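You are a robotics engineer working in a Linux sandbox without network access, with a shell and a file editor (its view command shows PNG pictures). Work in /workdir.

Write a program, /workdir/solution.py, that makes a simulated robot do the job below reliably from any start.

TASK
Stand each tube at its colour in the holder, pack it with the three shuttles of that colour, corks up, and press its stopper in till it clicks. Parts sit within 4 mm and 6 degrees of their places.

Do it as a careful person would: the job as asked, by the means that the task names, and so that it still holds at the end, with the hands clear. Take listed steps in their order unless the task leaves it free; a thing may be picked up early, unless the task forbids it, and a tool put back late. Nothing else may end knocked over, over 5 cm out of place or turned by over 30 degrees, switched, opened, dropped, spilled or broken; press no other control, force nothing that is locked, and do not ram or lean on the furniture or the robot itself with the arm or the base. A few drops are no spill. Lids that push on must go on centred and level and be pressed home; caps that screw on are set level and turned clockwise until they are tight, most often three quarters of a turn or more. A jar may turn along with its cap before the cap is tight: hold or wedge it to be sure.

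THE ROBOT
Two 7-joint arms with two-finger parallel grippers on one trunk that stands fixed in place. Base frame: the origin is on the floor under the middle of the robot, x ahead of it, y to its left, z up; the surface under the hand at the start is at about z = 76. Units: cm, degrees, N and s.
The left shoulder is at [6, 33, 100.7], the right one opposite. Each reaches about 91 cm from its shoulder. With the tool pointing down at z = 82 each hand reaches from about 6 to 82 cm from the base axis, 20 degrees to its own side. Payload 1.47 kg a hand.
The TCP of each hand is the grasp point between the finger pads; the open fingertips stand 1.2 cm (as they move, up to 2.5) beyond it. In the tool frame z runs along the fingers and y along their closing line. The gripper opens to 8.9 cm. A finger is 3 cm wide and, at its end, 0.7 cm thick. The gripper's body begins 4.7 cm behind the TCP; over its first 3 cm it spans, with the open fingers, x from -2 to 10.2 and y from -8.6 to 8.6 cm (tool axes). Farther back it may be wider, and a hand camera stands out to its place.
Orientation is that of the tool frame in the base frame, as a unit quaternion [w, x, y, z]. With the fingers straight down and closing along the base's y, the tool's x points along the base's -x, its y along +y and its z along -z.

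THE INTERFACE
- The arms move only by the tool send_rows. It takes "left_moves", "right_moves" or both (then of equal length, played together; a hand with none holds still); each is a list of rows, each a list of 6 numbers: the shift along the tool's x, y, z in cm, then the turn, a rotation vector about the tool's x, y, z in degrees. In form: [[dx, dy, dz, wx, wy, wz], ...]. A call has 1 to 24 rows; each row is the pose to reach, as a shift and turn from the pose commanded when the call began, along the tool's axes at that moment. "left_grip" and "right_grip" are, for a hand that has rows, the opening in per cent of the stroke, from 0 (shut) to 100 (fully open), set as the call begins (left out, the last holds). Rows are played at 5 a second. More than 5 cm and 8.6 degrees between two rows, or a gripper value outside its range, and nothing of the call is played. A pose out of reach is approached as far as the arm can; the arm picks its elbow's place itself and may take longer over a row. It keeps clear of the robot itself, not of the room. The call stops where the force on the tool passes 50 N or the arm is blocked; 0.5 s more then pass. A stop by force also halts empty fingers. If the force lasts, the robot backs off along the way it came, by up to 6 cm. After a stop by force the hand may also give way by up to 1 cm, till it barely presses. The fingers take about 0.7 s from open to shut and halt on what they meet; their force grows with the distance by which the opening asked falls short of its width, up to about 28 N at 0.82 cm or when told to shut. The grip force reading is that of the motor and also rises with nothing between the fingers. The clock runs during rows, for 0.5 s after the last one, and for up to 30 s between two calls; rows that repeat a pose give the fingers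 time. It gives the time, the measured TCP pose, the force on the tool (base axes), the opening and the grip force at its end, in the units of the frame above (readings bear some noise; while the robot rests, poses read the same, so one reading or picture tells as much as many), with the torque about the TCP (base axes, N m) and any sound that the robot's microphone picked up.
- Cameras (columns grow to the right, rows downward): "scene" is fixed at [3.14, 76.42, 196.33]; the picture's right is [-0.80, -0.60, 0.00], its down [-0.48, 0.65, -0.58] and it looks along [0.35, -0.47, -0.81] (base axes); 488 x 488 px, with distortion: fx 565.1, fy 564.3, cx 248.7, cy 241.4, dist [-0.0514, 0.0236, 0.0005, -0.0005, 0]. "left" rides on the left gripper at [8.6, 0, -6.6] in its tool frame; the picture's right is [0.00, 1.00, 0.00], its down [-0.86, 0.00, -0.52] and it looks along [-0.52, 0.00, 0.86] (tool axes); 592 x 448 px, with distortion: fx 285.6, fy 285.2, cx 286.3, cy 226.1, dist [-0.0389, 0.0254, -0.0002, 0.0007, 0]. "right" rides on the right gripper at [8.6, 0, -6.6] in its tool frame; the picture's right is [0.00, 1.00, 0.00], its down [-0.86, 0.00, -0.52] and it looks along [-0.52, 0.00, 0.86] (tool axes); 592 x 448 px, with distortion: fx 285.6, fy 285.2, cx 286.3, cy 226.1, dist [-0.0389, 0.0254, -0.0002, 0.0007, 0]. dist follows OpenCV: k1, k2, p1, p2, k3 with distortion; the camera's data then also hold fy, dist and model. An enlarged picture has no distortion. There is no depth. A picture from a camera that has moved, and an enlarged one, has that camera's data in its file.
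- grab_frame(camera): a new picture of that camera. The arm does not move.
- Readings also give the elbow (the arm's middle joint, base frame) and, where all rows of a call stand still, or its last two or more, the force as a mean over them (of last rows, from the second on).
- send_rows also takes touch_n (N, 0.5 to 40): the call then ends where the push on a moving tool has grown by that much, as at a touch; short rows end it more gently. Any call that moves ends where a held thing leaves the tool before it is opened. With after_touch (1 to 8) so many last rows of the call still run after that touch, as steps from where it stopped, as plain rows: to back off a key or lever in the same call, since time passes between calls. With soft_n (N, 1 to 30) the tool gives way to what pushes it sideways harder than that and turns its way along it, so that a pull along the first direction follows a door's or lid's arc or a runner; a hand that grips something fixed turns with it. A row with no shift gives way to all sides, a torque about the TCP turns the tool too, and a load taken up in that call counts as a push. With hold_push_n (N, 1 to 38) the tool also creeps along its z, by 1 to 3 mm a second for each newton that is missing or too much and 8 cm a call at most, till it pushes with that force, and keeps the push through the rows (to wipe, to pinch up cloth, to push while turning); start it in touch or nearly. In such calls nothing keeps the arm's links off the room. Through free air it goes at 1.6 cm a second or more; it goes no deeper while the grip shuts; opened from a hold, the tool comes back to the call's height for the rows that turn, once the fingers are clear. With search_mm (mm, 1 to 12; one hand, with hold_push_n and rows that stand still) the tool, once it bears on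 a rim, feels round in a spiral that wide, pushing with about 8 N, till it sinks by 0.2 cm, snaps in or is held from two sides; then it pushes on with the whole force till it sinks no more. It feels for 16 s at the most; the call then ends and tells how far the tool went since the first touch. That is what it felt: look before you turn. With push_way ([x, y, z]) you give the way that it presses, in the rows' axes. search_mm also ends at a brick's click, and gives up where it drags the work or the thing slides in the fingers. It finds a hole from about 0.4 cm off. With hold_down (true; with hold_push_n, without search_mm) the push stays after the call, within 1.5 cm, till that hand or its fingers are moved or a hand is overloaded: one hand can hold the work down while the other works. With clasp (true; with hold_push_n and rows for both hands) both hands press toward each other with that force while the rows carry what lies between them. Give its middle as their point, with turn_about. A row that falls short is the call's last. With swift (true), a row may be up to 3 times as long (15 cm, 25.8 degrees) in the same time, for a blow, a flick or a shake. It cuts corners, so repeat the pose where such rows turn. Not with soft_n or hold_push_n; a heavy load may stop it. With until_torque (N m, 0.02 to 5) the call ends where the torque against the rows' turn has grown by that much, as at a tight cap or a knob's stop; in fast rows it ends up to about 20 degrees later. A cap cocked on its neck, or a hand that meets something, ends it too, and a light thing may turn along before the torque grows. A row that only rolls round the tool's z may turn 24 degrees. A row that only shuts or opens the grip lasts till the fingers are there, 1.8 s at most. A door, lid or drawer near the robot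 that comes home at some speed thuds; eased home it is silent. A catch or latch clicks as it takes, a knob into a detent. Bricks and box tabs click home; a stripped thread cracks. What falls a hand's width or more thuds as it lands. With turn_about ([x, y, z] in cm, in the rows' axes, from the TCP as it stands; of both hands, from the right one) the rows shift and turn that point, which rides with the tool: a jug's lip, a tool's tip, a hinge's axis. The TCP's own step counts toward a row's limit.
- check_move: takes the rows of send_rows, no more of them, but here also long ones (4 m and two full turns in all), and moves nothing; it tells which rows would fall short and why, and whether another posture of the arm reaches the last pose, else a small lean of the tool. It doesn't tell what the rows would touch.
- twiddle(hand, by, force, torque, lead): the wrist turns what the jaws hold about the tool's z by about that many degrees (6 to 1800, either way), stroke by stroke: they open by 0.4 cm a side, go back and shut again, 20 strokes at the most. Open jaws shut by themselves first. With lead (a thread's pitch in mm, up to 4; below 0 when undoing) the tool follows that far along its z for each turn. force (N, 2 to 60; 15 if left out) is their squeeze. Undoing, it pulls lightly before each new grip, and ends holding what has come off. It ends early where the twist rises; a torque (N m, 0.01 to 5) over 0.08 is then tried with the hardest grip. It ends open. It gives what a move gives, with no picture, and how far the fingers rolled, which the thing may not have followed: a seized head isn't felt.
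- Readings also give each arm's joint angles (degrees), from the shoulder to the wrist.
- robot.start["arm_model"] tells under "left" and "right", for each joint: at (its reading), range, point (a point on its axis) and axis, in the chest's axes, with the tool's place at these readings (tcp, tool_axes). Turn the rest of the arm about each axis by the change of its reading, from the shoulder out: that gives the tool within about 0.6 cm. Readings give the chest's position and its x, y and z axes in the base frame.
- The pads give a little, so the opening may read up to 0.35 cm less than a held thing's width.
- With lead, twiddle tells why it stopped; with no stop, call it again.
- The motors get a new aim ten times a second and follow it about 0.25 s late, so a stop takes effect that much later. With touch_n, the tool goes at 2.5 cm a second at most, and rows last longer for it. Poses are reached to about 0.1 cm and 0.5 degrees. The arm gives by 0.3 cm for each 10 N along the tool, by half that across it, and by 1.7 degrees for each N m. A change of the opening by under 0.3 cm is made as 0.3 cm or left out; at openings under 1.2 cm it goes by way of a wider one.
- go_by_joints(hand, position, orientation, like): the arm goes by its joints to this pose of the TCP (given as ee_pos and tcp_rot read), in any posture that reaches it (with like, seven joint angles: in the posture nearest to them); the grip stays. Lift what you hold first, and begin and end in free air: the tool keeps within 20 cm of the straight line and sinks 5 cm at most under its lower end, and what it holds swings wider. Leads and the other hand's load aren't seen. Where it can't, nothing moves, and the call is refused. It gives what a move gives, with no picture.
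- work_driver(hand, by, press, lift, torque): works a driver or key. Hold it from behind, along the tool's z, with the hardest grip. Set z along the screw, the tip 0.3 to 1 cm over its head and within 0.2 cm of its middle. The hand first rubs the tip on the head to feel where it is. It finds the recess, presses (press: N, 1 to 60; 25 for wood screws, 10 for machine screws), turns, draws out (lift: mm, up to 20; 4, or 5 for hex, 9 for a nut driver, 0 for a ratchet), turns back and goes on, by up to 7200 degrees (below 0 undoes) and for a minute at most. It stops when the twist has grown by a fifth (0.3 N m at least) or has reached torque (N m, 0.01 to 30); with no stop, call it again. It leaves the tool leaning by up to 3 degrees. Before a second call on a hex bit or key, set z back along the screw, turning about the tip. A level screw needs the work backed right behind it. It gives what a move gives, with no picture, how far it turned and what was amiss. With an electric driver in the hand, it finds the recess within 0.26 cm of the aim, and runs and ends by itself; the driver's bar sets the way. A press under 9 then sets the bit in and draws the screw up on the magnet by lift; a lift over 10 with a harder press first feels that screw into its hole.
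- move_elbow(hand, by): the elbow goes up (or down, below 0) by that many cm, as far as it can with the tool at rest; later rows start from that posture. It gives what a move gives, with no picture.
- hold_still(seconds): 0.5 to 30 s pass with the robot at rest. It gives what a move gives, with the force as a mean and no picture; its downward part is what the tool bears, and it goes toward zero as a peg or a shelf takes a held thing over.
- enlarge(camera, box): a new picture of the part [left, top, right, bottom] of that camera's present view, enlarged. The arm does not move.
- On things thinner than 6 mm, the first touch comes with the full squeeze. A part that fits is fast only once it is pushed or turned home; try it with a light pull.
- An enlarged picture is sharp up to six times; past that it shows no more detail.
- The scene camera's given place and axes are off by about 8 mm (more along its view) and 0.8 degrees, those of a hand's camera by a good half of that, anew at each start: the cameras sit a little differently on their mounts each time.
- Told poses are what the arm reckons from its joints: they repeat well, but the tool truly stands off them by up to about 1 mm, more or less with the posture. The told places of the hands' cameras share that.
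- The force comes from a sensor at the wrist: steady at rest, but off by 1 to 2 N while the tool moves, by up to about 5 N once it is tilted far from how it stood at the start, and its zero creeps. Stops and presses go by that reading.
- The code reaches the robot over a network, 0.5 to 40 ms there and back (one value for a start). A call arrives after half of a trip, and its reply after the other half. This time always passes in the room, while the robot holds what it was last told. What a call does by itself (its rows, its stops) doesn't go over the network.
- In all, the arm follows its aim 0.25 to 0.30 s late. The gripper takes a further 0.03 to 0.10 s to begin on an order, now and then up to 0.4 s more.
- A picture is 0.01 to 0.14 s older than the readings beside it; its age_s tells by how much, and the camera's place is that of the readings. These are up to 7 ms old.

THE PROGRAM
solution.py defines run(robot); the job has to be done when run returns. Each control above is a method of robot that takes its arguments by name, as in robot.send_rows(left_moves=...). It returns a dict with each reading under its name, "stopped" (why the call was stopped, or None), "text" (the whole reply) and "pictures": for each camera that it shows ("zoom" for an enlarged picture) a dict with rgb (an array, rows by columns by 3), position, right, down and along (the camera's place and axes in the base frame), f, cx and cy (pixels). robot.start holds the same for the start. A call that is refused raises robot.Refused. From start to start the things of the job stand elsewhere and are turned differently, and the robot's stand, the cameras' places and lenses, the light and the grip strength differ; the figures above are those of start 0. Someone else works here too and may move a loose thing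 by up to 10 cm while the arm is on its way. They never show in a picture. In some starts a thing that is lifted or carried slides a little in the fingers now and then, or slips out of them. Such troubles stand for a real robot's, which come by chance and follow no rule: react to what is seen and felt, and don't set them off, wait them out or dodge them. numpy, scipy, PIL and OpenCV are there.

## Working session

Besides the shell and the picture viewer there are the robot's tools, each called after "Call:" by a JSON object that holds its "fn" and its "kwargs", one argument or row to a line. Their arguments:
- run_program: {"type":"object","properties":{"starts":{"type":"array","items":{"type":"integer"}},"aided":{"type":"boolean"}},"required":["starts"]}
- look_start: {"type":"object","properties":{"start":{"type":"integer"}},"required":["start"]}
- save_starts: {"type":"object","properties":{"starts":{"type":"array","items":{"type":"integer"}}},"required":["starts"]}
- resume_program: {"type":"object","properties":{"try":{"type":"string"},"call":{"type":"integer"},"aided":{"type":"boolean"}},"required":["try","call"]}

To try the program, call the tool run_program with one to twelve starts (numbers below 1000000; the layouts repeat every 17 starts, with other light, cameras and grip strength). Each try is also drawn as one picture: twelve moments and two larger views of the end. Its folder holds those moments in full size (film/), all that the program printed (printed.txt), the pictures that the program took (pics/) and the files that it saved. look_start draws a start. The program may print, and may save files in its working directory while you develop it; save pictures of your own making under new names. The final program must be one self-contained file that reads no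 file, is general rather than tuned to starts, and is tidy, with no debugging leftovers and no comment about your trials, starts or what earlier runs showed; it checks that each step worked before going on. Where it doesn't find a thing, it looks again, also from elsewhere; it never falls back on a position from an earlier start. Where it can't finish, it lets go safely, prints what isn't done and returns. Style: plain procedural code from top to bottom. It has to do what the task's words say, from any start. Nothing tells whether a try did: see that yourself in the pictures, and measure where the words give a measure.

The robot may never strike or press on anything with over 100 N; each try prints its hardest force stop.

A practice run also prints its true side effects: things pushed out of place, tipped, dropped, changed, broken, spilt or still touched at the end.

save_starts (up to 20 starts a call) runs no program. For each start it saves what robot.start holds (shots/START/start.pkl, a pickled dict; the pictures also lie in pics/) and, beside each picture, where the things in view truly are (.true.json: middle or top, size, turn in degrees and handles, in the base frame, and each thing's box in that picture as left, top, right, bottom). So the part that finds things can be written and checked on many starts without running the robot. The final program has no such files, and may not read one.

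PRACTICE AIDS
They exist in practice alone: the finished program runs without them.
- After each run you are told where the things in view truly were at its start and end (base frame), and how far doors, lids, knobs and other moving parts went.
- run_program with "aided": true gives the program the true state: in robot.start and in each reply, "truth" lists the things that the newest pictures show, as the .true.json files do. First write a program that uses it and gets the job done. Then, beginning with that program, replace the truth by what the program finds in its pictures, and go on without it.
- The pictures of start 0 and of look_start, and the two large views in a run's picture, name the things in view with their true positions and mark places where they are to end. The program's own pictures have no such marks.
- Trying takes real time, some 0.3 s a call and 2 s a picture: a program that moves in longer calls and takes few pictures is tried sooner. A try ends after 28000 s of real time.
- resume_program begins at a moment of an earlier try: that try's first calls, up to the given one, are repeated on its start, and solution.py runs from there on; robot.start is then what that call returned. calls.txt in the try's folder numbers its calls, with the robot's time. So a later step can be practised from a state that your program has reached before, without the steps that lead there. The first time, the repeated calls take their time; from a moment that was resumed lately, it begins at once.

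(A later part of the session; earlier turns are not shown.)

```bash
cd /workdir; ls; ls dev src; wc -l src/*.py; cat src/a_head.py; cat dev/build.sh
```

```text
__pycache__
dev
pics
runs
shots
solution.py
src
src_v1
src_v2
src_v3
src_v4
start0
view
dev:
base0.py
base1.py
build.sh
cal0.py
data.py
ex1.py
ex2.py
ex3.py
ex4.py
ex5.py
geo.py
iksim.py
kin.py
lib.py
ly.py
m0.pkl
m1.pkl
m10.pkl
m11.pkl
m13.pkl
m15.pkl
m2.pkl
m4.pkl
m5.pkl
m6.pkl
m7.pkl
m9.pkl
mock.py
mock2.py
mock3.py
mont.py
o.sh
rl.py
slips.py
sumr.py
t1.py
t10.py
t11.py
t12.py
t13.py
t14.py
t15.py
t16.py
t17.py
t18.py
t19.py
t2.py
t20.py
t21.py
t22.py
t23.py
t24.py
t25.py
t26.py
t27.py
t28.py
t29.py
t3.py
t30.py
t31.py
t32.py
t33.py
t4.py
t5.py
t6.py
t7.py
t8.py
t9.py
x27.pkl
x3.pkl
x_drop.py

src:
a_head.py
b_vision.py
c_find.py
d_motion.py
e_job.py
z_dev.py
   75 src/a_head.py
  289 src/b_vision.py
  230 src/c_find.py
  320 src/d_motion.py
  336 src/e_job.py
   54 src/z_dev.py
 1304 total
from itertools import product

import cv2
import numpy as np
from scipy.ndimage import maximum_filter
from scipy.optimize import least_squares
from scipy.spatial.transform import Rotation

UP = np.array([0.0, 0.0, 1.0])
TABLE, BOARD, HOLDER_TOP = 76.0, 76.8, 79.6
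COLOURS = ("red", "green", "blue")

# Each part is a solid of revolution. Heights run along its axis from its origin: the middle of the
# tube's mouth, of the cork's dome, of the stopper's top face, of the socket's mouth. An outline is
# made of rings (height, radius, weight), walls (two heights and radii) and a dome (radius).
TUBE = [(-15.2, 3.5), (0, 3.5)]
SHUTTLE = [(-7.25, 3.02), (-1.0, 1.2), (-0.95, 1.26), (0.05, 1.26), (0.5, 1.16), (0.9, 0.89), (1.27, 0)]
STOPPER = [(-0.2, 3.5), (0, 3.5), (0.01, 1.18), (1.35, 1.18)]
SHAPES = {
    "rim": dict(profile=[(0, 3.5)], rings=[(0, 3.5, 1.0), (0, 3.2, 1.0)], walls=[], dome=0),
    "barrel": dict(profile=TUBE, rings=[(-15.2, 3.5, 0.7)], walls=[(-15.0, 3.5, -0.6, 3.5)], dome=0),
    "cork": dict(profile=SHUTTLE, rings=[(0, 1.27, 0.5)], walls=[], dome=1.27),
    "skirt": dict(profile=SHUTTLE, walls=[(-6.6, 2.94, -3.0, 1.89)], dome=0,
                  rings=[(-7.25, 3.02, 1.0), (-3.03, 1.79, 0.4), (-2.65, 1.68, 0.25), (-2.05, 1.51, 0.25)]),
    "stopper": dict(profile=STOPPER, rings=[(0, 3.5, 1.0), (1.33, 1.17, 0.7), (0.02, 1.18, 0.3)],
                    walls=[(0.2, 1.18, 1.2, 1.18)], dome=0),
    "socket": dict(profile=[(0, 0)], rings=[(-0.1, 3.62, 1.0)], walls=[], dome=0),
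}
PIECES = {"tube": ("rim", "barrel"), "shuttle": ("cork", "skirt"), "stopper": ("stopper", "stopper")}
for whole in ("tube", "shuttle"):
    top, rest = (SHAPES[piece] for piece in PIECES[whole])
    SHAPES[whole] = dict(rest, rings=top["rings"] + rest["rings"], dome=top["dome"])
FOOT = {"tube": 15.2, "shuttle": 7.4, "stopper": 1.0}
MARKS = {"tube": (3.5, 3.2), "rim": (3.5, 3.2), "shuttle": (1.3,), "stopper": (3.5,), "socket": (3.65,)}
SURE = {"tube": 0.45, "shuttle": 0.33, "stopper": 0.38, "socket": 0.52}
RIM = HOLDER_TOP - 2.4 + FOOT["tube"]
SEATED = {"tube": RIM, "shuttle": RIM + 0.8, "stopper": RIM + 0.2}
LEVELS = {kind: [TABLE + foot, BOARD + foot] for kind, foot in FOOT.items()}
LEVELS.update(socket=[HOLDER_TOP], tube=LEVELS["tube"] + [RIM], stopper=LEVELS["stopper"] + [RIM + 0.2])
CORKS = [RIM - 14.8 + FOOT["shuttle"] + 2.5 * layer for layer in range(3)]

# A part on its side: how its head may rest (height, slope of the axis), and the pattern that it shows
# from above (along the axis, aside of it, pale or coloured, weight).
STRIPE = -10.4
WIDTH = {"tube": 3.5, "shuttle": 1.27}
RESTS = {"tube": [(TABLE + 3.5, 0), (BOARD + 3.5, 0)],
         "shuttle": [(TABLE + 1.27, -14), (BOARD + 1.27, -11), (HOLDER_TOP + 1.27, 16)]}
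PATTERN = {"tube": [(along, aside, 0, 0.5) for along in (-1, -4.4, -9.3, -11.5, -13, -14.5) for aside in (-2, 0, 2)]
           + [(STRIPE, aside, 1, 1) for aside in (-1, 0, 1)],
           "shuttle": [(-0.3, -0.4, 0, 1.5), (-0.3, 0.4, 0, 1.5), (0.7, 0, 1, 1), (-1.3, 0, 1, 0.5)]
           + [(along, aside * along, 1, 0.4) for along in (-3.5, -5, -6.3) for aside in (-0.25, 0, 0.25)]}
PLAY = {"tube": (1.2, 0.8, 10, 3.3), "shuttle": (0.4, 0.4, 24, 6)}
PIVOT = {"tube": 7.6, "shuttle": 0.5}

SHOULDER = {"left": np.array([6, 33, 100.7]), "right": np.array([6, -33, 100.7])}
SIDE = {"left": 1, "right": -1}
SURVEY = [(42, 40, 110, 0, 20), (58, 44, 110, 30, 35), (64, 26, 110, -5, 30), (60, 4, 108, -20, 40),
          (48, 14, 110, -40, 25)]
MIDWAY = (48, 15, 110, 0, 20)
POSTURE = [-10, -30, 0, 135, 0, 55, 0]
CLEAR = 96.0

# How each part is taken: the hand's usual pitch, the openings (%) before and in the grip, and its width.
GRIPS = {
    "tube": dict(pitch=20, wide=95, shut=74, width=6.9),
    "shuttle": dict(pitch=33, wide=50, shut=24, width=2.5),
    "stopper": dict(pitch=25, wide=48, shut=0, width=2.4),
}
# Grips on a part that lies: the hand's pitch if the part were upright, and its origin's x and z in the tool frame.
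LIFTS = {"tube": [(65, 2.1, -0.5), (50, 1.8, -1.0), (80, 2.3, 0.1), (88, 7.0, 0.3), (110, 11.3, 4.6)],
         "shuttle": [(89, -0.15, 1.9), (104, -0.3, 1.5), (125, -0.55, 1.8)]}


class Setback(Exception):
    """A step didn't come out as it should."""
#!/bin/bash
cd /workdir/src
if [ "$1" = final ]; then cat [a-y]_*.py > ../solution.py; else cat [a-z]_*.py ${1:+../dev/x_$1.py} > ../solution.py; fi
python3 -m py_compile ../solution.py && wc -l ../solution.py
```

```bash
cd /workdir; cat src/d_motion.py
```

```text
# ---------------------------------------------------------------- moving an arm

def hand_frame(heading, pitch):
    """The tool's axes with the fingers pitched forward from straight down and the camera ahead."""
    return Rotation.from_euler("ZY", [heading, -pitch], degrees=True).as_matrix() * [1, -1, -1]


def bearing(arm, place):
    off = place - SHOULDER[arm["hand"]]
    return np.degrees(np.arctan2(off[1], off[0]))


def turn_onto(start, goal):
    """The least turn that takes one direction to another."""
    return Rotation.from_rotvec(unit(np.cross(start, goal)) * np.radians(lean(start, goal))).as_matrix()


def reading(arm, name):
    return arm["reply"][arm["hand"] + "_" + name]


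def measured(arm):
    frame = Rotation.from_quat(np.roll(reading(arm, "tcp_rot"), -1)).as_matrix()
    return np.array(reading(arm, "ee_pos"), float), frame


def wrist_of(arm, tcp, frame):
    """About where the wrist is, from the shoulder."""
    along = frame[:, 2]
    out = tcp - 24.7 * along - SHOULDER[arm["hand"]]
    return out - 7.6 * unit(out - (out @ along) * along)


def path_through(arm, poses, step, rest):
    """Poses a step apart on the straight ways through these, each of which is held for some rows."""
    path, (at, axes) = [], arm["aim"]
    for place, frame in poses:
        twist = Rotation.from_matrix(axes.T @ frame).as_rotvec()
        count = int(np.ceil(max(np.linalg.norm(place - at) / step, np.linalg.norm(twist) / 0.14, 1)))
        for share in np.minimum(np.arange(1, count + rest + 1) / count, 1):
            path.append((at + share * (place - at), axes @ Rotation.from_rotvec(share * twist).as_matrix()))
        at, axes = place, frame
    return path


def play(arm, path, grip=None, **options):
    """Plays a path in one call. Tells whether it ended at a touch."""
    at, axes = arm["aim"]
    options[arm["hand"] + "_moves"] = [
        (axes.T @ (place - at)).tolist() + Rotation.from_matrix(axes.T @ frame).as_rotvec(degrees=True).tolist()
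        for place, frame in path]
    if grip is not None:
        options[arm["hand"] + "_grip"] = grip
    arm["reply"] = arm["robot"].send_rows(**options)
    stopped, (place, frame) = arm["reply"]["stopped"], measured(arm)
    if stopped and "touch_n" in options and "row's line" in stopped:
        arm["aim"] = place, axes
        return True
    if stopped or np.linalg.norm(place - path[-1][0]) > 0.8 + 0.12 * np.linalg.norm(reading(arm, "contact_force")):
        arm["aim"] = place, frame
        raise Setback(stopped or "the arm fell short of its aim")
    arm["aim"] = path[-1]
    return False


def move(arm, *poses, step=3.0, rest=1, **options):
    """A short move through these poses."""
    return play(arm, path_through(arm, poses, step, rest), **options)


def glide(arm, *poses, grip=None):
    """A long move through these poses, in legs. The elbow drifts sideways on the way, where it might
    meet a wall, so it is brought back up between them."""
    path = path_through(arm, poses, 4.5, 1)
    for leg in np.array_split(np.arange(len(path)), int(np.ceil(len(path) / 5))):
        play(arm, [path[i] for i in leg], grip)
        aside = unit(np.cross(UP, wrist_of(arm, *arm["aim"])))
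        if abs((reading(arm, "elbow") - SHOULDER[arm["hand"]]) @ aside) > 3:
            arm["reply"] = arm["robot"].move_elbow(hand=arm["hand"], by=20)
            arm["aim"] = measured(arm)


def shift(arm, by, **options):
    return move(arm, (arm["aim"][0] + by, arm["aim"][1]), **options)


def squeeze(arm, grip):
    move(arm, arm["aim"], grip=grip, rest=3)


def travel(arm, place, frame, hang=3.5, grip=None):
    """Up, across and down to a pose, with what hangs so far under the TCP clear of the tubes. The
    way across keeps to the near side of the table."""
    (start, axes), height = arm["aim"], CLEAR + hang
    poses = [(at_height(start, height), axes)] if start[2] < height - 1 else []
    if abs(place[1] - start[1]) > 12 and abs(place[0] - start[0]) > 4:
        near, far = sorted([start, place], key=lambda p: p[0])
        twist = Rotation.from_matrix(axes.T @ frame).as_rotvec() * (0.2 if far is start else 0.8)
        corner = np.array([near[0], far[1], max(height, (start[2] + place[2]) / 2)])
        poses.append((corner, axes @ Rotation.from_rotvec(twist).as_matrix()))
    if place[2] < height:
        poses.append((at_height(place, height), frame))
    glide(arm, *poses, (place, frame), grip=grip)


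def survey_pose(arm, station, aside=(0, 0)):
    x, y, z, heading, pitch = station
    side = SIDE[arm["hand"]]
    return np.array([x + aside[0], (y + aside[1]) * side, z], float), hand_frame(heading * side, pitch)


def unwind(arm, place, frame):
    """Goes by the joints to a pose, with the elbow up and the wrist unwound."""
    turn = np.roll(Rotation.from_matrix(frame).as_quat(), 1)
    arm["reply"] = arm["robot"].go_by_joints(hand=arm["hand"], position=place.tolist(), orientation=turn.tolist(),
                                             like=POSTURE)
    arm["aim"] = measured(arm) if arm["reply"]["stopped"] else (place, frame)
    if arm["reply"]["stopped"]:
        raise Setback(arm["reply"]["stopped"])


def park(arm):
    """Goes to the arm's parking place. There it unwinds the joints if straight moves have wound them up."""
    place, frame = survey_pose(arm, SURVEY[0])
    travel(arm, place, frame)
    if max(abs(angle) for angle in reading(arm, "joint angles")[2::2]) > 25 or reading(arm, "joint angles")[5] < 0:
        unwind(arm, place, frame)


def unfold(robot, hand):
    """Brings an arm from its start to its parking place, with the camera ahead of the fingers."""
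    arm = dict(robot=robot, hand=hand, reply=robot.start, mount=None, held=None)
    arm["aim"] = tcp, frame = measured(arm)
    place, turned = survey_pose(arm, SURVEY[0])
    move(arm, (at_height(tcp, place[2]), frame), (place, frame), step=4.5, grip=100)
    unwind(arm, place, turned)
    squeeze(arm, 15)
    tcp, frame = measured(arm)
    lens = camera(robot.grab_frame(camera=hand)["pictures"][hand], np.zeros(6))
    arm["lens"] = dict(lens, at=frame.T @ (lens["at"] - tcp), axes=frame.T @ lens["axes"])
    return arm


def take_picture(arm, spots=None, room=0.0):
    """A picture with the tool's pose and opening; enlarged round these spots if there are any."""
    if spots is None:
        picture = arm["robot"].grab_frame(camera=arm["hand"])["pictures"][arm["hand"]]
    else:
        tcp, frame = arm["aim"]
        points = np.concatenate([spot + box_points((-room, -room, 0), (room, room, 0), room) for spot in spots])
        pixels = project(arm["lens"], (points - tcp) @ frame)
        size = np.array(arm["lens"]["rgb"].shape[1::-1])
        half = np.minimum(max(np.ptp(pixels, axis=0).max() / 2 + 10, 80), size / 2).astype(int)
        middle = np.clip((pixels.min(0) + pixels.max(0)) / 2, half, size - half).astype(int)
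        box = np.r_[middle - half, middle + half].tolist()
        picture = arm["robot"].enlarge(camera=arm["hand"], box=box)["pictures"]["zoom"]
    frame = camera(picture, np.zeros(6))["axes"] @ arm["lens"]["axes"].T
    return picture, picture["position"] - frame @ arm["lens"]["at"], frame, reading(arm, "opening")


def look(arm, *spots, room=4.5):
    picture, *tool = take_picture(arm, spots, room)
    return make_view(picture, arm["mount"], *tool)


# ---------------------------------------------------------------- choosing the hand's pose

def strain(arm, tcp, frame):
    """The cost of a pose: none well inside the arm's range and with the wrist bent, endless out of reach."""
    along, out = frame[:, 2], wrist_of(arm, tcp, frame)
    far = np.linalg.norm(out)
    if not 22 < far < 63.3:
        return np.inf
    slope = np.arcsin(out[2] / far) - np.arccos((346 + far ** 2) / (70.2 * far)) - 0.22
    ahead = unit(out * [1, 1, 0])
    bend = np.hypot(max(along @ (np.sin(slope) * ahead - np.cos(slope) * UP), 0), along @ np.cross(UP, ahead))
    return 0.7 * max(far - 59, 0) + 8 * max(0.3 - bend, 0) + 0.1 * max(out[1] * SIDE[arm["hand"]], 0)


def hand_points(opening):
    boxes = finger_boxes(opening)
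    boxes += [((-2, -5, -14), (3, 5, -4.5)), ((-5.3, -1.8, -11.7), (-2, 1.8, -8.2)),
              ((3, -2.5, -9.7), (10.8, 2.5, -6.5)), ((-4.5, -4.5, -30), (4.5, 4.5, -14))]
    return np.concatenate([box_points(low, high, 1.6) for low, high in boxes])


def obstacles(job, leave_out=None):
    """What stands on the table, as upright cylinders: x, y, radius, top."""
    found = [(*place[:2], 5.3, HOLDER_TOP) for ends in product(job["sockets"].values(), repeat=2)
             for place in np.linspace(*ends, 3)]
    for part in job["parts"]:
        if part is not leave_out:
            profile = np.array(SHAPES[part["kind"]]["profile"])
            for height in np.linspace(profile[0, 0], profile[-1, 0], 8):
                middle, radius = part["place"] + height * part["axis"], np.interp(height, *profile.T)
                found.append((*middle[:2], radius, middle[2] + radius * np.hypot(*part["axis"][:2])))
    return np.array(found + [(0, 0, 0, 0)])


def clearance(points, cylinders):
    aside = np.hypot(points[:, :1] - cylinders[:, 0], points[:, 1:2] - cylinders[:, 1]) - cylinders[:, 2]
    return np.maximum(aside, points[:, 2:] - cylinders[:, 3]).min()


def grip_offset(kind, pitch):
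    """Where the part's origin and axis lie in the tool frame when it is taken at this pitch."""
    frame = hand_frame(0, pitch)
    if kind == "tube":
        return frame.T @ [0, 0, 0.8], frame.T @ UP
    corner = np.array([-1.5 * np.sign(pitch), 0, 2.5])
    return corner + frame.T @ [0.3 * np.sign(pitch), 0, 0.95 if kind == "shuttle" else -0.25], frame.T @ UP


def hand_pose(held, place, axis, heading):
    """The tool's pose that has a held part at this place, with the fingers along this heading."""
    pitch = np.degrees(np.arctan2(held[1][0], -held[1][2]))
    frame = hand_frame(heading, pitch)
    frame = turn_onto(UP, axis) @ turn_onto(frame @ held[1], UP) @ frame
    return place - frame @ held[0], frame


def best_heading(job, arm, kind, held, place, axis, leave_out):
    """The heading at which the hand reaches a place with most room round it, and what it costs."""
    hand = hand_points(GRIPS[kind]["wide"] * 0.089)
    cylinders = obstacles(job, leave_out)
    cylinders = cylinders[np.linalg.norm(cylinders[:, :2] - place[:2], axis=1) < 32]
    best = np.inf, None
    for swing in (0, 12, -12, 24, -24, 36, -36, 50, -50, 65, -65):
        heading, cost = bearing(arm, place) + swing, abs(swing) / 30
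        tcp, frame = hand_pose(held, place, axis, heading)
        high = np.array([tcp[0], tcp[1], max(CLEAR + FOOT[kind] + 1, tcp[2] + 9)])
        cost += max(strain(arm, spot, frame) for spot in (tcp, high, high - 8 * unit(frame[:, 0] * [1, 1, 0])))
        if cost < best[0]:
            room = clearance(tcp + hand @ frame.T, cylinders) if len(cylinders) else np.inf
            if room > 0.1:
                best = min(best, (cost + 3 * max(1.2 - room, 0) ** 2, heading))
    return best


def plan_grip(job, part, goal, leave_out):
    """The arm, the part's pose in its hand and the headings for taking it and for putting it at the goal."""
    kind, plans = part["kind"], []
    for arm in job["arms"]:
        for change in (0, 5, -5, 10, -10, 15, 20, -15):
            held = grip_offset(kind, GRIPS[kind]["pitch"] + change)
            cost = abs(change) / 8 + max(-SIDE[arm["hand"]] * part["place"][1], 0) / 3
            if all(cost < plan[0] for plan in plans):
                taking = best_heading(job, arm, kind, held, part["place"], part["axis"], part)
                putting = best_heading(job, arm, kind, held, goal, UP, leave_out)
                plans.append((cost + taking[0] + putting[0], arm, held, taking[1]))
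    cost, *plan = min(plans, key=lambda plan: plan[0])
    if np.isinf(cost):
        raise Setback(f"no hand can take the {kind} to its place")
    return plan


def plan_put(job, arm, part, held):
    """The cost of putting down a part that was taken lying, the hand's pose for it, and the part's pose
    then. It is stood up if the grip allows, else laid so that the usual grip will."""
    kind, cylinders, best = part["kind"], obstacles(job, part), (np.inf, None, None)
    hand, flat = hand_points(GRIPS[kind]["wide"] * 0.089), 90 - RESTS[kind][0][1]
    for spot, tilt, swing in product(job["spare"], (0, 14, flat), (35, -35, 60, -60, 90, -90)):
        azimuth = bearing(arm, spot) + swing
        heading = azimuth - 180 * np.sign(swing) * (tilt == flat and held[1][0] < 0)
        axis = -hand_frame(azimuth, -tilt)[:, 2]
        sinks = min(height * axis[2] - radius * np.hypot(*axis[:2]) for height, radius in SHAPES[kind]["profile"])
        place = at_height(spot + FOOT[kind] / 2 * axis, spot[2] - sinks)
        tcp, frame = hand_pose(held, place, axis, heading)
        poses = [(tcp, frame)] + [hand_pose(lift_offset(*LIFTS[kind][0]), place, axis, azimuth)] * (tilt == flat)
        cost = tilt / 14 + sum(strain(arm, *pose) + strain(arm, at_height(pose[0], CLEAR + 12), pose[1])
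                               for pose in poses)
        if cost < best[0] and abs(heading) < 165 and clearance(spot[None], cylinders) > (FOOT[kind] if tilt == flat else 5):
            cost += sum(cramp(job, at + hand @ axes.T, cylinders, spot) for at, axes in poses)
            cost += 2 * max(BOARD + 3 - (tcp + hand @ frame.T)[:, 2].min(), 0) ** 2 * (tilt < flat)
            if cost < best[0]:
                upright = place + FOOT[kind] * (UP - axis) * [1, 1, 0], UP
                best = cost, (tcp, frame), (place, axis) if tilt == flat else upright
    return best


def lift_offset(pitch, x, z):
    return np.array([x, 0, z]), hand_frame(0, pitch).T @ UP


def cramp(job, points, cylinders, edge):
    """The cost of too little room round these points. The instruction card leans back behind the holder,
    no nearer than this edge."""
    room = clearance(points, cylinders)
    card = max(np.mean([place[0] for place in job["sockets"].values()]) + 17, edge[0])
    beyond = (points[:, 0] - card - 0.58 * (points[:, 2] - TABLE)).max()
    return 3 * max(1.2 - room, 0) ** 2 + 3 * max(beyond, 0) if room > 0.1 else np.inf


def plan_lift(job, part):
    """For a part that lies: the arm, the part's pose in its hand, the heading for taking it, the hand's
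    pose for putting it down and the part's pose then."""
    kind, place, axis, plans = part["kind"], part["place"], part["axis"], [(np.inf,)]
    hand, cylinders = hand_points(GRIPS[kind]["wide"] * 0.089), obstacles(job, part)
    edge = max((place + height * axis + [0.58 * radius, 0, 0] for height, radius in SHAPES[kind]["profile"]),
               key=lambda point: point[0])
    for arm, (pitch, x, z), flip in product(job["arms"], LIFTS[kind], (1, -1)):
        held, takings = lift_offset(flip * pitch, flip * x, z), [(np.inf, None)]
        ahead = np.degrees(np.arctan2(flip * axis[1], flip * axis[0]))
        for roll in (0, 14, -14, 28, -28):
            tcp, frame = hand_pose(held, place, axis, ahead + roll)
            points = tcp + hand @ frame.T
            if abs(ahead) < 165 and abs(ahead - bearing(arm, place)) < 150 and points[:, 2].min() > TABLE + 0.1:
                cost = max(strain(arm, spot, frame) for spot in (tcp, at_height(tcp, CLEAR + 3.5)))
                cost += abs(roll) / 20 + max(-SIDE[arm["hand"]] * place[1], 0) / 6 + cramp(job, points, cylinders, edge)
                takings.append((cost, ahead + roll))
        cost, heading = min(takings, key=lambda taking: taking[0])
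        if cost < min(plan[0] for plan in plans):
            more, putting, rest = plan_put(job, arm, part, held)
            plans.append((cost + more, arm, held, heading, putting, rest))
    cost, *plan = min(plans, key=lambda plan: plan[0])
    if np.isinf(cost):
        raise Setback(f"no hand can take the fallen {kind}")
    return plan
```

```bash
cd /workdir; cat src/e_job.py
```

```text
# ---------------------------------------------------------------- the steps of the job

def survey(job):
    """Looks over the table with both hands, each time from other places, and notes where everything is."""
    views, aside = [], [(0, 0), (-4, 5), (2, -5)][job["surveys"] % 3]
    job["surveys"] += 1
    for arm in job["arms"]:
        shots = []
        for station in SURVEY:
            glide(arm, survey_pose(arm, station, aside), grip=15)
            shots.append(take_picture(arm))
        park(arm)
        if arm["mount"] is None:
            arm["mount"] = calibrate([shot[0] for shot in shots])
        if arm["mount"] is not None:
            views += [make_view(picture, arm["mount"], *tool) for picture, *tool in shots]
    if any(arm["mount"] is None for arm in job["arms"]):
        raise Setback("a hand's camera couldn't be set against the table")

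    def search(kind, height, count):
        return find_standing(kind, views, np.array([62, 5, height]), np.array([28, 64]), count)

    for socket in search("socket", HOLDER_TOP, 5)[::-1]:
        if socket["colour"] and socket["colour"] not in job["stood"]:
            job["sockets"][socket["colour"]] = socket["place"]
    tubes = list(job["stood"].values())
    for tube in search("tube", BOARD + FOOT["tube"], 5):
        if all(np.linalg.norm(tube["place"] - other["place"]) > 5 for other in tubes):
            tubes.append(tube)
    on_tubes = [stopper for stopper in search("stopper", SEATED["stopper"], 3) if stopper["score"] > 0.5]
    job["parts"] = (tubes + search("shuttle", BOARD + FOOT["shuttle"], 16)
                    + search("stopper", BOARD + FOOT["stopper"], 7) + on_tubes)
    for tube in tubes:
        views = [blot_out(view, "tube", tube["place"], UP) for view in views]
    for kind, colour in product(LIFTS, COLOURS):
        sure = [part for part in loose(job, kind, colour) if part["colour"] and part["score"] > SURE[kind] + 0.08]
        if len(sure) < lacking(job, kind, colour):
            job["parts"] += find_lying(kind, colour, views, np.array([58, 10]), np.array([34, 75]), 14)
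    job["parts"] = [part for kind in FOOT for part in distinct([p for p in job["parts"] if p["kind"] == kind])]


def loose(job, kind, colour=None):
    """The parts of this kind and colour that are yet to be placed, the one to take next first: a sure
    one before a doubtful one, then the nearest."""
    def misses(part):
        return sum(np.linalg.norm(part["place"] - place) < 1 for place in job["misses"])

    def placed(part):
        tubes = [tube for name, tube in job["stood"].items() if kind != "stopper" or name in job["closed"]]
        return any(np.linalg.norm((part["place"] - tube["place"])[:2]) < 3 for tube in tubes)

    found = [part for part in job["parts"] if part["kind"] == kind and part["colour"] in (colour, None)
             and misses(part) < 3 and not placed(part)]
    return sorted(found, key=lambda part: (misses(part), part["colour"] != colour, part["score"] < SURE[kind] + 0.04,
                                           lies(part), part["place"][2] < RIM - 5, part["place"][0]))


def look_closely(arm, part, tcp, frame):
    """Two views of a part: from aside, and from 6 cm over this pose."""
    ahead, above = unit(frame[:, 0] * [1, 1, 0]), at_height(tcp, max(CLEAR + 3.5, tcp[2] + 7))
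    ends = part["place"], part["place"] - FOOT[part["kind"]] * part["axis"] * (1 if lies(part) else 0.5)
    travel(arm, above - 7 * ahead + 8 * np.cross(ahead, UP) * SIDE[arm["hand"]], frame, grip=GRIPS[part["kind"]]["wide"])
    first = look(arm, *ends, room=6)
    move(arm, (above, frame), (tcp + 6 * UP, frame))
    return [first, look(arm, *ends[:1 + lies(part)], room=4)]


def take(job, arm, part, held, heading):
    """From above a part: brings the fingers round it, grips it and lifts it off."""
    kind, grip = part["kind"], GRIPS[part["kind"]]
    tcp, frame = hand_pose(held, part["place"], part["axis"], heading)
    move(arm, (tcp + (7 * UP if lies(part) else 4 * part["axis"]), frame))
    if move(arm, (tcp, frame), step=1, touch_n=4):
        if np.linalg.norm(arm["aim"][0] - tcp) > 0.4:
            raise Setback(f"the fingers met something beside the {kind}")
        shift(arm, 0.25 * UP)
    view = look(arm, part["place"], part["place"] - FOOT[kind] * part["axis"], room=3.6)
    places = part["place"] + box_points((-0.4, -0.4, 0), (0.4, 0.4, 0), 0.1)
    seen = best_fit(kind, [view], places, part["axis"], (0.2, 0.2, 0.1, 1, 1, 1))
    if agreement(kind, [view], *seen) < 0.25:
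        raise Setback(f"the {kind} isn't between the fingers")
    squeeze(arm, grip["shut"])
    if abs(reading(arm, "opening") - grip["width"]) > 0.25:
        raise Setback(f"the fingers didn't close on the {kind}")
    arm["held"] = dict(part=part, pose=held, heading=heading)
    job["parts"] = [other for other in job["parts"] if other is not part]
    shift(arm, 3 * UP, step=1.5, rest=0)


def pick_up(job, part, spot, leave_out=None):
    """Looks at a standing part closely, takes it and lifts it, to go to a spot. Gives the arm that holds
    it, or None if the part turns out to be of another colour."""
    kind = part["kind"]
    job["misses"].append(part["place"])
    arm, held, heading = plan_grip(job, part, at_height(spot, SEATED[kind]), leave_out)
    views = look_closely(arm, part, *hand_pose(held, part["place"], part["axis"], heading))
    found = distinct(find_standing(kind, views, part["place"], 1.5, 2) + [fit_standing(kind, views, part["place"])])[0]
    if found["score"] < SURE[kind]:
        raise Setback(f"the {kind} isn't where it was")
    if found["colour"] not in (None, part["colour"]):
        part["colour"] = found["colour"]
        return None
    if part["colour"] is None and kind != "stopper":
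        raise Setback(f"the {kind}'s colour doesn't show")
    part.update(place=found["place"], axis=found["axis"])
    take(job, arm, part, held, heading)
    job["misses"].pop()
    if lean(part["axis"]) < 3 and kind != "stopper":
        job["spare"].append(part["place"] - FOOT[kind] * UP)
    return arm


def lift_fallen(job, part):
    """Takes a part that lies on its side to a spare place. The hand turns on its way through a middle pose."""
    kind = part["kind"]
    job["misses"].append(part["place"])
    arm = plan_lift(job, part)[0]
    middle = at_height(part["place"] - FOOT[kind] / 2 * part["axis"], CLEAR - 2)
    views = look_closely(arm, part, middle, hand_frame(bearing(arm, middle), 30 if middle[0] > 45 else 5))
    found = fit_lying(kind, views, part["place"], part["axis"])
    if found["score"] < SURE[kind]:
        raise Setback(f"the fallen {kind} isn't where it was")
    part.update(place=at_height(found["place"], max(found["place"][2], RESTS[kind][0][0])), axis=found["axis"])
    looked, (arm, held, heading, (tcp, frame), (place, axis)) = arm, plan_lift(job, part)
    if looked is not arm:
        park(looked)
    between = survey_pose(arm, MIDWAY)
    start, axes = hand_pose(held, part["place"], part["axis"], heading)
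    glide(arm, between, (at_height(start, CLEAR + 3.5), axes), grip=GRIPS[kind]["wide"])
    take(job, arm, part, held, heading)
    glide(arm, (at_height(start, CLEAR + 3.5), axes), between, (at_height(tcp, CLEAR + 12), frame), (tcp + 2 * UP, frame))
    shift(arm, -2.3 * UP, step=0.4, touch_n=2.5)
    let_go(arm, GRIPS[kind]["wide"])
    job["parts"].append(dict(part, place=place, axis=axis))
    glide(arm, (at_height(tcp, CLEAR + 8), frame), between)
    park(arm)


def foot_error(view, held, kind, mouth):
    """How far the mouth lies, across, from the foot of the held part."""
    foot = view["tcp"] + view["frame"] @ (held[0] - FOOT[kind] * held[1])
    return (mouth - foot) * [1, 1, 0]


def line_up(job, arm, target, mouth, leave_out):
    """Brings the held part upright over a socket's or tube's mouth, its foot 0.8 cm above it. Gives
    the mouth's place as it is seen now."""
    grasp, kind = arm["held"], arm["held"]["part"]["kind"]
    stand = FOOT[kind] * UP
    for _ in range(4):
        heading = best_heading(job, arm, kind, grasp["pose"], at_height(mouth, SEATED[kind]), UP, leave_out)[1]
        if heading is None:
            raise Setback(f"no room for the hand at the {target}")
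        tcp, frame = hand_pose(grasp["pose"], at_height(mouth, CLEAR) + stand, UP, heading)
        ahead, views = unit(frame[:, 0] * [1, 1, 0]), []
        for offset in (6 * np.cross(ahead, UP) * -SIDE[arm["hand"]] - 7 * ahead, -8 * ahead):
            travel(arm, tcp + offset, frame, hang=tcp[2] - CLEAR)
            views.append(look(arm, mouth, tcp + offset + frame @ grasp["pose"][0], room=4))
        held, score = fit_held(kind, views, grasp["pose"])
        if score < 0.25:
            continue
        swung, grasp["pose"] = lean(held[1], grasp["pose"][1]), held
        views = [blot_out(view, kind, view["tcp"] + frame @ held[0], frame @ held[1]) for view in views]
        mouth = find_mouth(target, views, mouth)
        if swung > 6:
            continue
        tcp, frame = hand_pose(held, mouth + stand + 0.8 * UP, UP, heading)
        move(arm, (at_height(tcp, arm["aim"][0][2]), frame), (tcp, frame))
        view = look(arm, mouth, mouth + stand, room=3.7)
        views.append(blot_out(view, kind, view["tcp"] + frame @ held[0], frame @ held[1]))
        mouth = find_mouth(target, views, mouth)
        error = foot_error(view, held, kind, mouth)
        if np.linalg.norm(foot_error(view, fit_held(kind, [view], held)[0], kind, mouth) - error) < 0.25:
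            shift(arm, error)
            return mouth
    raise Setback(f"the {kind} couldn't be lined up with the {target}")


def lower_in(job, arm, target, mouth, leave_out, depth, enough, touch):
    """Lowers the held part into a mouth, by this depth or till it touches at least so far in. If it
    catches on the edge, it is tried a millimetre to each side."""
    for attempt in range(3):
        mouth = line_up(job, arm, target, mouth, leave_out)
        hover, frame = arm["aim"]
        for turn in np.radians([0, 120, 240, 0]) + 0.7 * attempt:
            shift(arm, -(depth + 0.8) * UP, step=0.5, touch_n=touch)
            if hover[2] - 0.8 - arm["aim"][0][2] > enough:
                return mouth
            move(arm, (hover + [0.11 * np.cos(turn), 0.11 * np.sin(turn), 0], frame))
    raise Setback(f"the part kept catching on the {target}'s edge")


def let_go(arm, grip):
    squeeze(arm, grip)
    arm["held"] = None


def look_down(arm, place, back):
    """A view from above, with the camera so far behind a place."""
    frame = arm["aim"][1]
    spot = place - frame @ arm["lens"]["at"] - back * unit(frame[:, 0] * [1, 1, 0])
    move(arm, (at_height(arm["aim"][0], CLEAR + 4.5), frame))
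    move(arm, (at_height(spot, CLEAR + 4.5), frame), grip=95, rest=2)
    return look(arm, place, room=4.2)


def count_inside(arm, mouth):
    """Looks into a tube and gives how many shuttles it holds."""
    views = [look_down(arm, mouth, 1.5), look_down(arm, mouth, -1.5)]
    return count_corks(views, find_mouth("rim", views, mouth))


def stand_tube(job, tube, colour):
    arm = pick_up(job, tube, job["sockets"][colour])
    if arm is None:
        return
    socket = lower_in(job, arm, "socket", job["sockets"][colour], None, 3.0, 1.9, 5)
    let_go(arm, 92)
    place = find_mouth("rim", [look_down(arm, at_height(socket, RIM), 0)], at_height(socket, RIM))
    if np.linalg.norm((place - socket)[:2]) > 0.8:
        raise Setback(f"the {colour} tube doesn't stand in its socket")
    job["stood"][colour] = dict(tube, place=place, axis=UP, colour=colour)
    job["parts"].append(job["stood"][colour])
    park(arm)


def pack_shuttle(job, shuttle, colour):
    tube = job["stood"][colour]
    arm = pick_up(job, shuttle, tube["place"], tube)
    if arm is None:
        return
    tube["place"] = lower_in(job, arm, "rim", tube["place"], tube, 6.6, 3.0, 3)
    let_go(arm, 38)
    if count_inside(arm, tube["place"]) < 3 and job["packed"][colour] == 2:
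        raise Setback(f"the {colour} tube doesn't look full")
    job["packed"][colour] += 1
    park(arm)


def recount(job, colour):
    """With no shuttle of its colour left on the table, a tube may be full after all."""
    tube = job["stood"][colour]
    arm, held, heading = plan_grip(job, dict(tube, kind="stopper"), tube["place"], tube)
    tcp, frame = hand_pose(held, at_height(tube["place"], CLEAR + 3), UP, heading)
    travel(arm, tcp, frame, grip=38)
    if count_inside(arm, tube["place"]) == 3:
        job["packed"][colour] = 3
    park(arm)


def close_tube(job, stopper, colour):
    tube = job["stood"][colour]
    arm = pick_up(job, stopper, tube["place"], tube)
    mouth = lower_in(job, arm, "rim", tube["place"], tube, 1.2, 0.3, 4)
    clicked = "snap" in arm["reply"]["text"]
    for _ in range(14):
        shift(arm, -0.3 * UP)
        clicked = clicked or "snap" in arm["reply"]["text"]
        if reading(arm, "contact_force")[2] > (24 if clicked else 36):
            break
    shift(arm, (measured(arm)[0][2] - arm["aim"][0][2]) * UP)
    if not clicked:
        raise Setback(f"the {colour} tube's stopper didn't click")
    let_go(arm, 48)
    job["closed"].add(colour)
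    job["parts"] += find_standing("stopper", [look_down(arm, mouth, 0)], at_height(mouth, SEATED["stopper"]), 1.0, 1)
    park(arm)


def clear_hands(job):
    """Puts back what a hand still holds, opens the fingers and parks the arms."""
    for arm in job["arms"]:
        held = arm["held"]
        if held and abs(reading(arm, "opening") - GRIPS[held["part"]["kind"]]["width"]) < 0.15:
            part = held["part"]
            tcp, frame = hand_pose(held["pose"], part["place"], part["axis"], held["heading"])
            travel(arm, tcp + 2 * UP, frame, hang=FOOT[part["kind"]] + 2)
            shift(arm, -2.2 * UP, step=0.5, touch_n=3)
        let_go(arm, min(reading(arm, "opening") / 0.089 + 16, 100))
        park(arm)


def lacking(job, kind, colour):
    """How many parts of this kind a colour can take now."""
    if kind == "tube":
        return int(colour in job["sockets"] and colour not in job["stood"])
    if kind == "shuttle":
        return (3 - job["packed"][colour]) * (colour in job["stood"])
    return int(job["packed"][colour] == 3 and colour not in job["closed"])


def work(job):
    """Does every step that can be done with the parts that were found. Fallen ones come last of their kind."""
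    for kind, step in (("tube", stand_tube), ("shuttle", pack_shuttle), ("stopper", close_tube)):
        for colour in COLOURS:
            if kind == "stopper" and lacking(job, "shuttle", colour):
                recount(job, colour)
        while True:
            choices = [(part, colour) for colour in COLOURS if lacking(job, kind, colour)
                       for part in loose(job, kind, colour)[:1]]
            if not choices:
                break
            part, colour = min(choices, key=lambda choice: (lies(choice[0]), job["packed"][choice[1]]))
            if lies(part):
                lift_fallen(job, part)
            else:
                step(job, part, colour)


def steps_done(job):
    return len(job["stood"]) + sum(job["packed"].values()) + len(job["closed"])


def run(robot):
    job = dict(arms=[unfold(robot, hand) for hand in SIDE], surveys=0, sockets={}, parts=[], misses=[], spare=[],
               stood={}, packed=dict.fromkeys(COLOURS, 0), closed=set())
    idle = 0
    while len(job["closed"]) < 3 and idle < 4:
        before = steps_done(job)
        try:
            clear_hands(job)
            survey(job)
            work(job)
        except (Setback, robot.Refused) as setback:
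            print("setback:", setback)
        idle = 0 if steps_done(job) > before else idle + 1
    try:
        clear_hands(job)
    except (Setback, robot.Refused) as setback:
        print("setback:", setback)
    for colour in COLOURS:
        if colour not in job["closed"]:
            print(f"not done: the {colour} tube", "stands" if colour in job["stood"] else "isn't",
                  f"in the holder, holds {job['packed'][colour]} of 3 shuttles and isn't closed")
```

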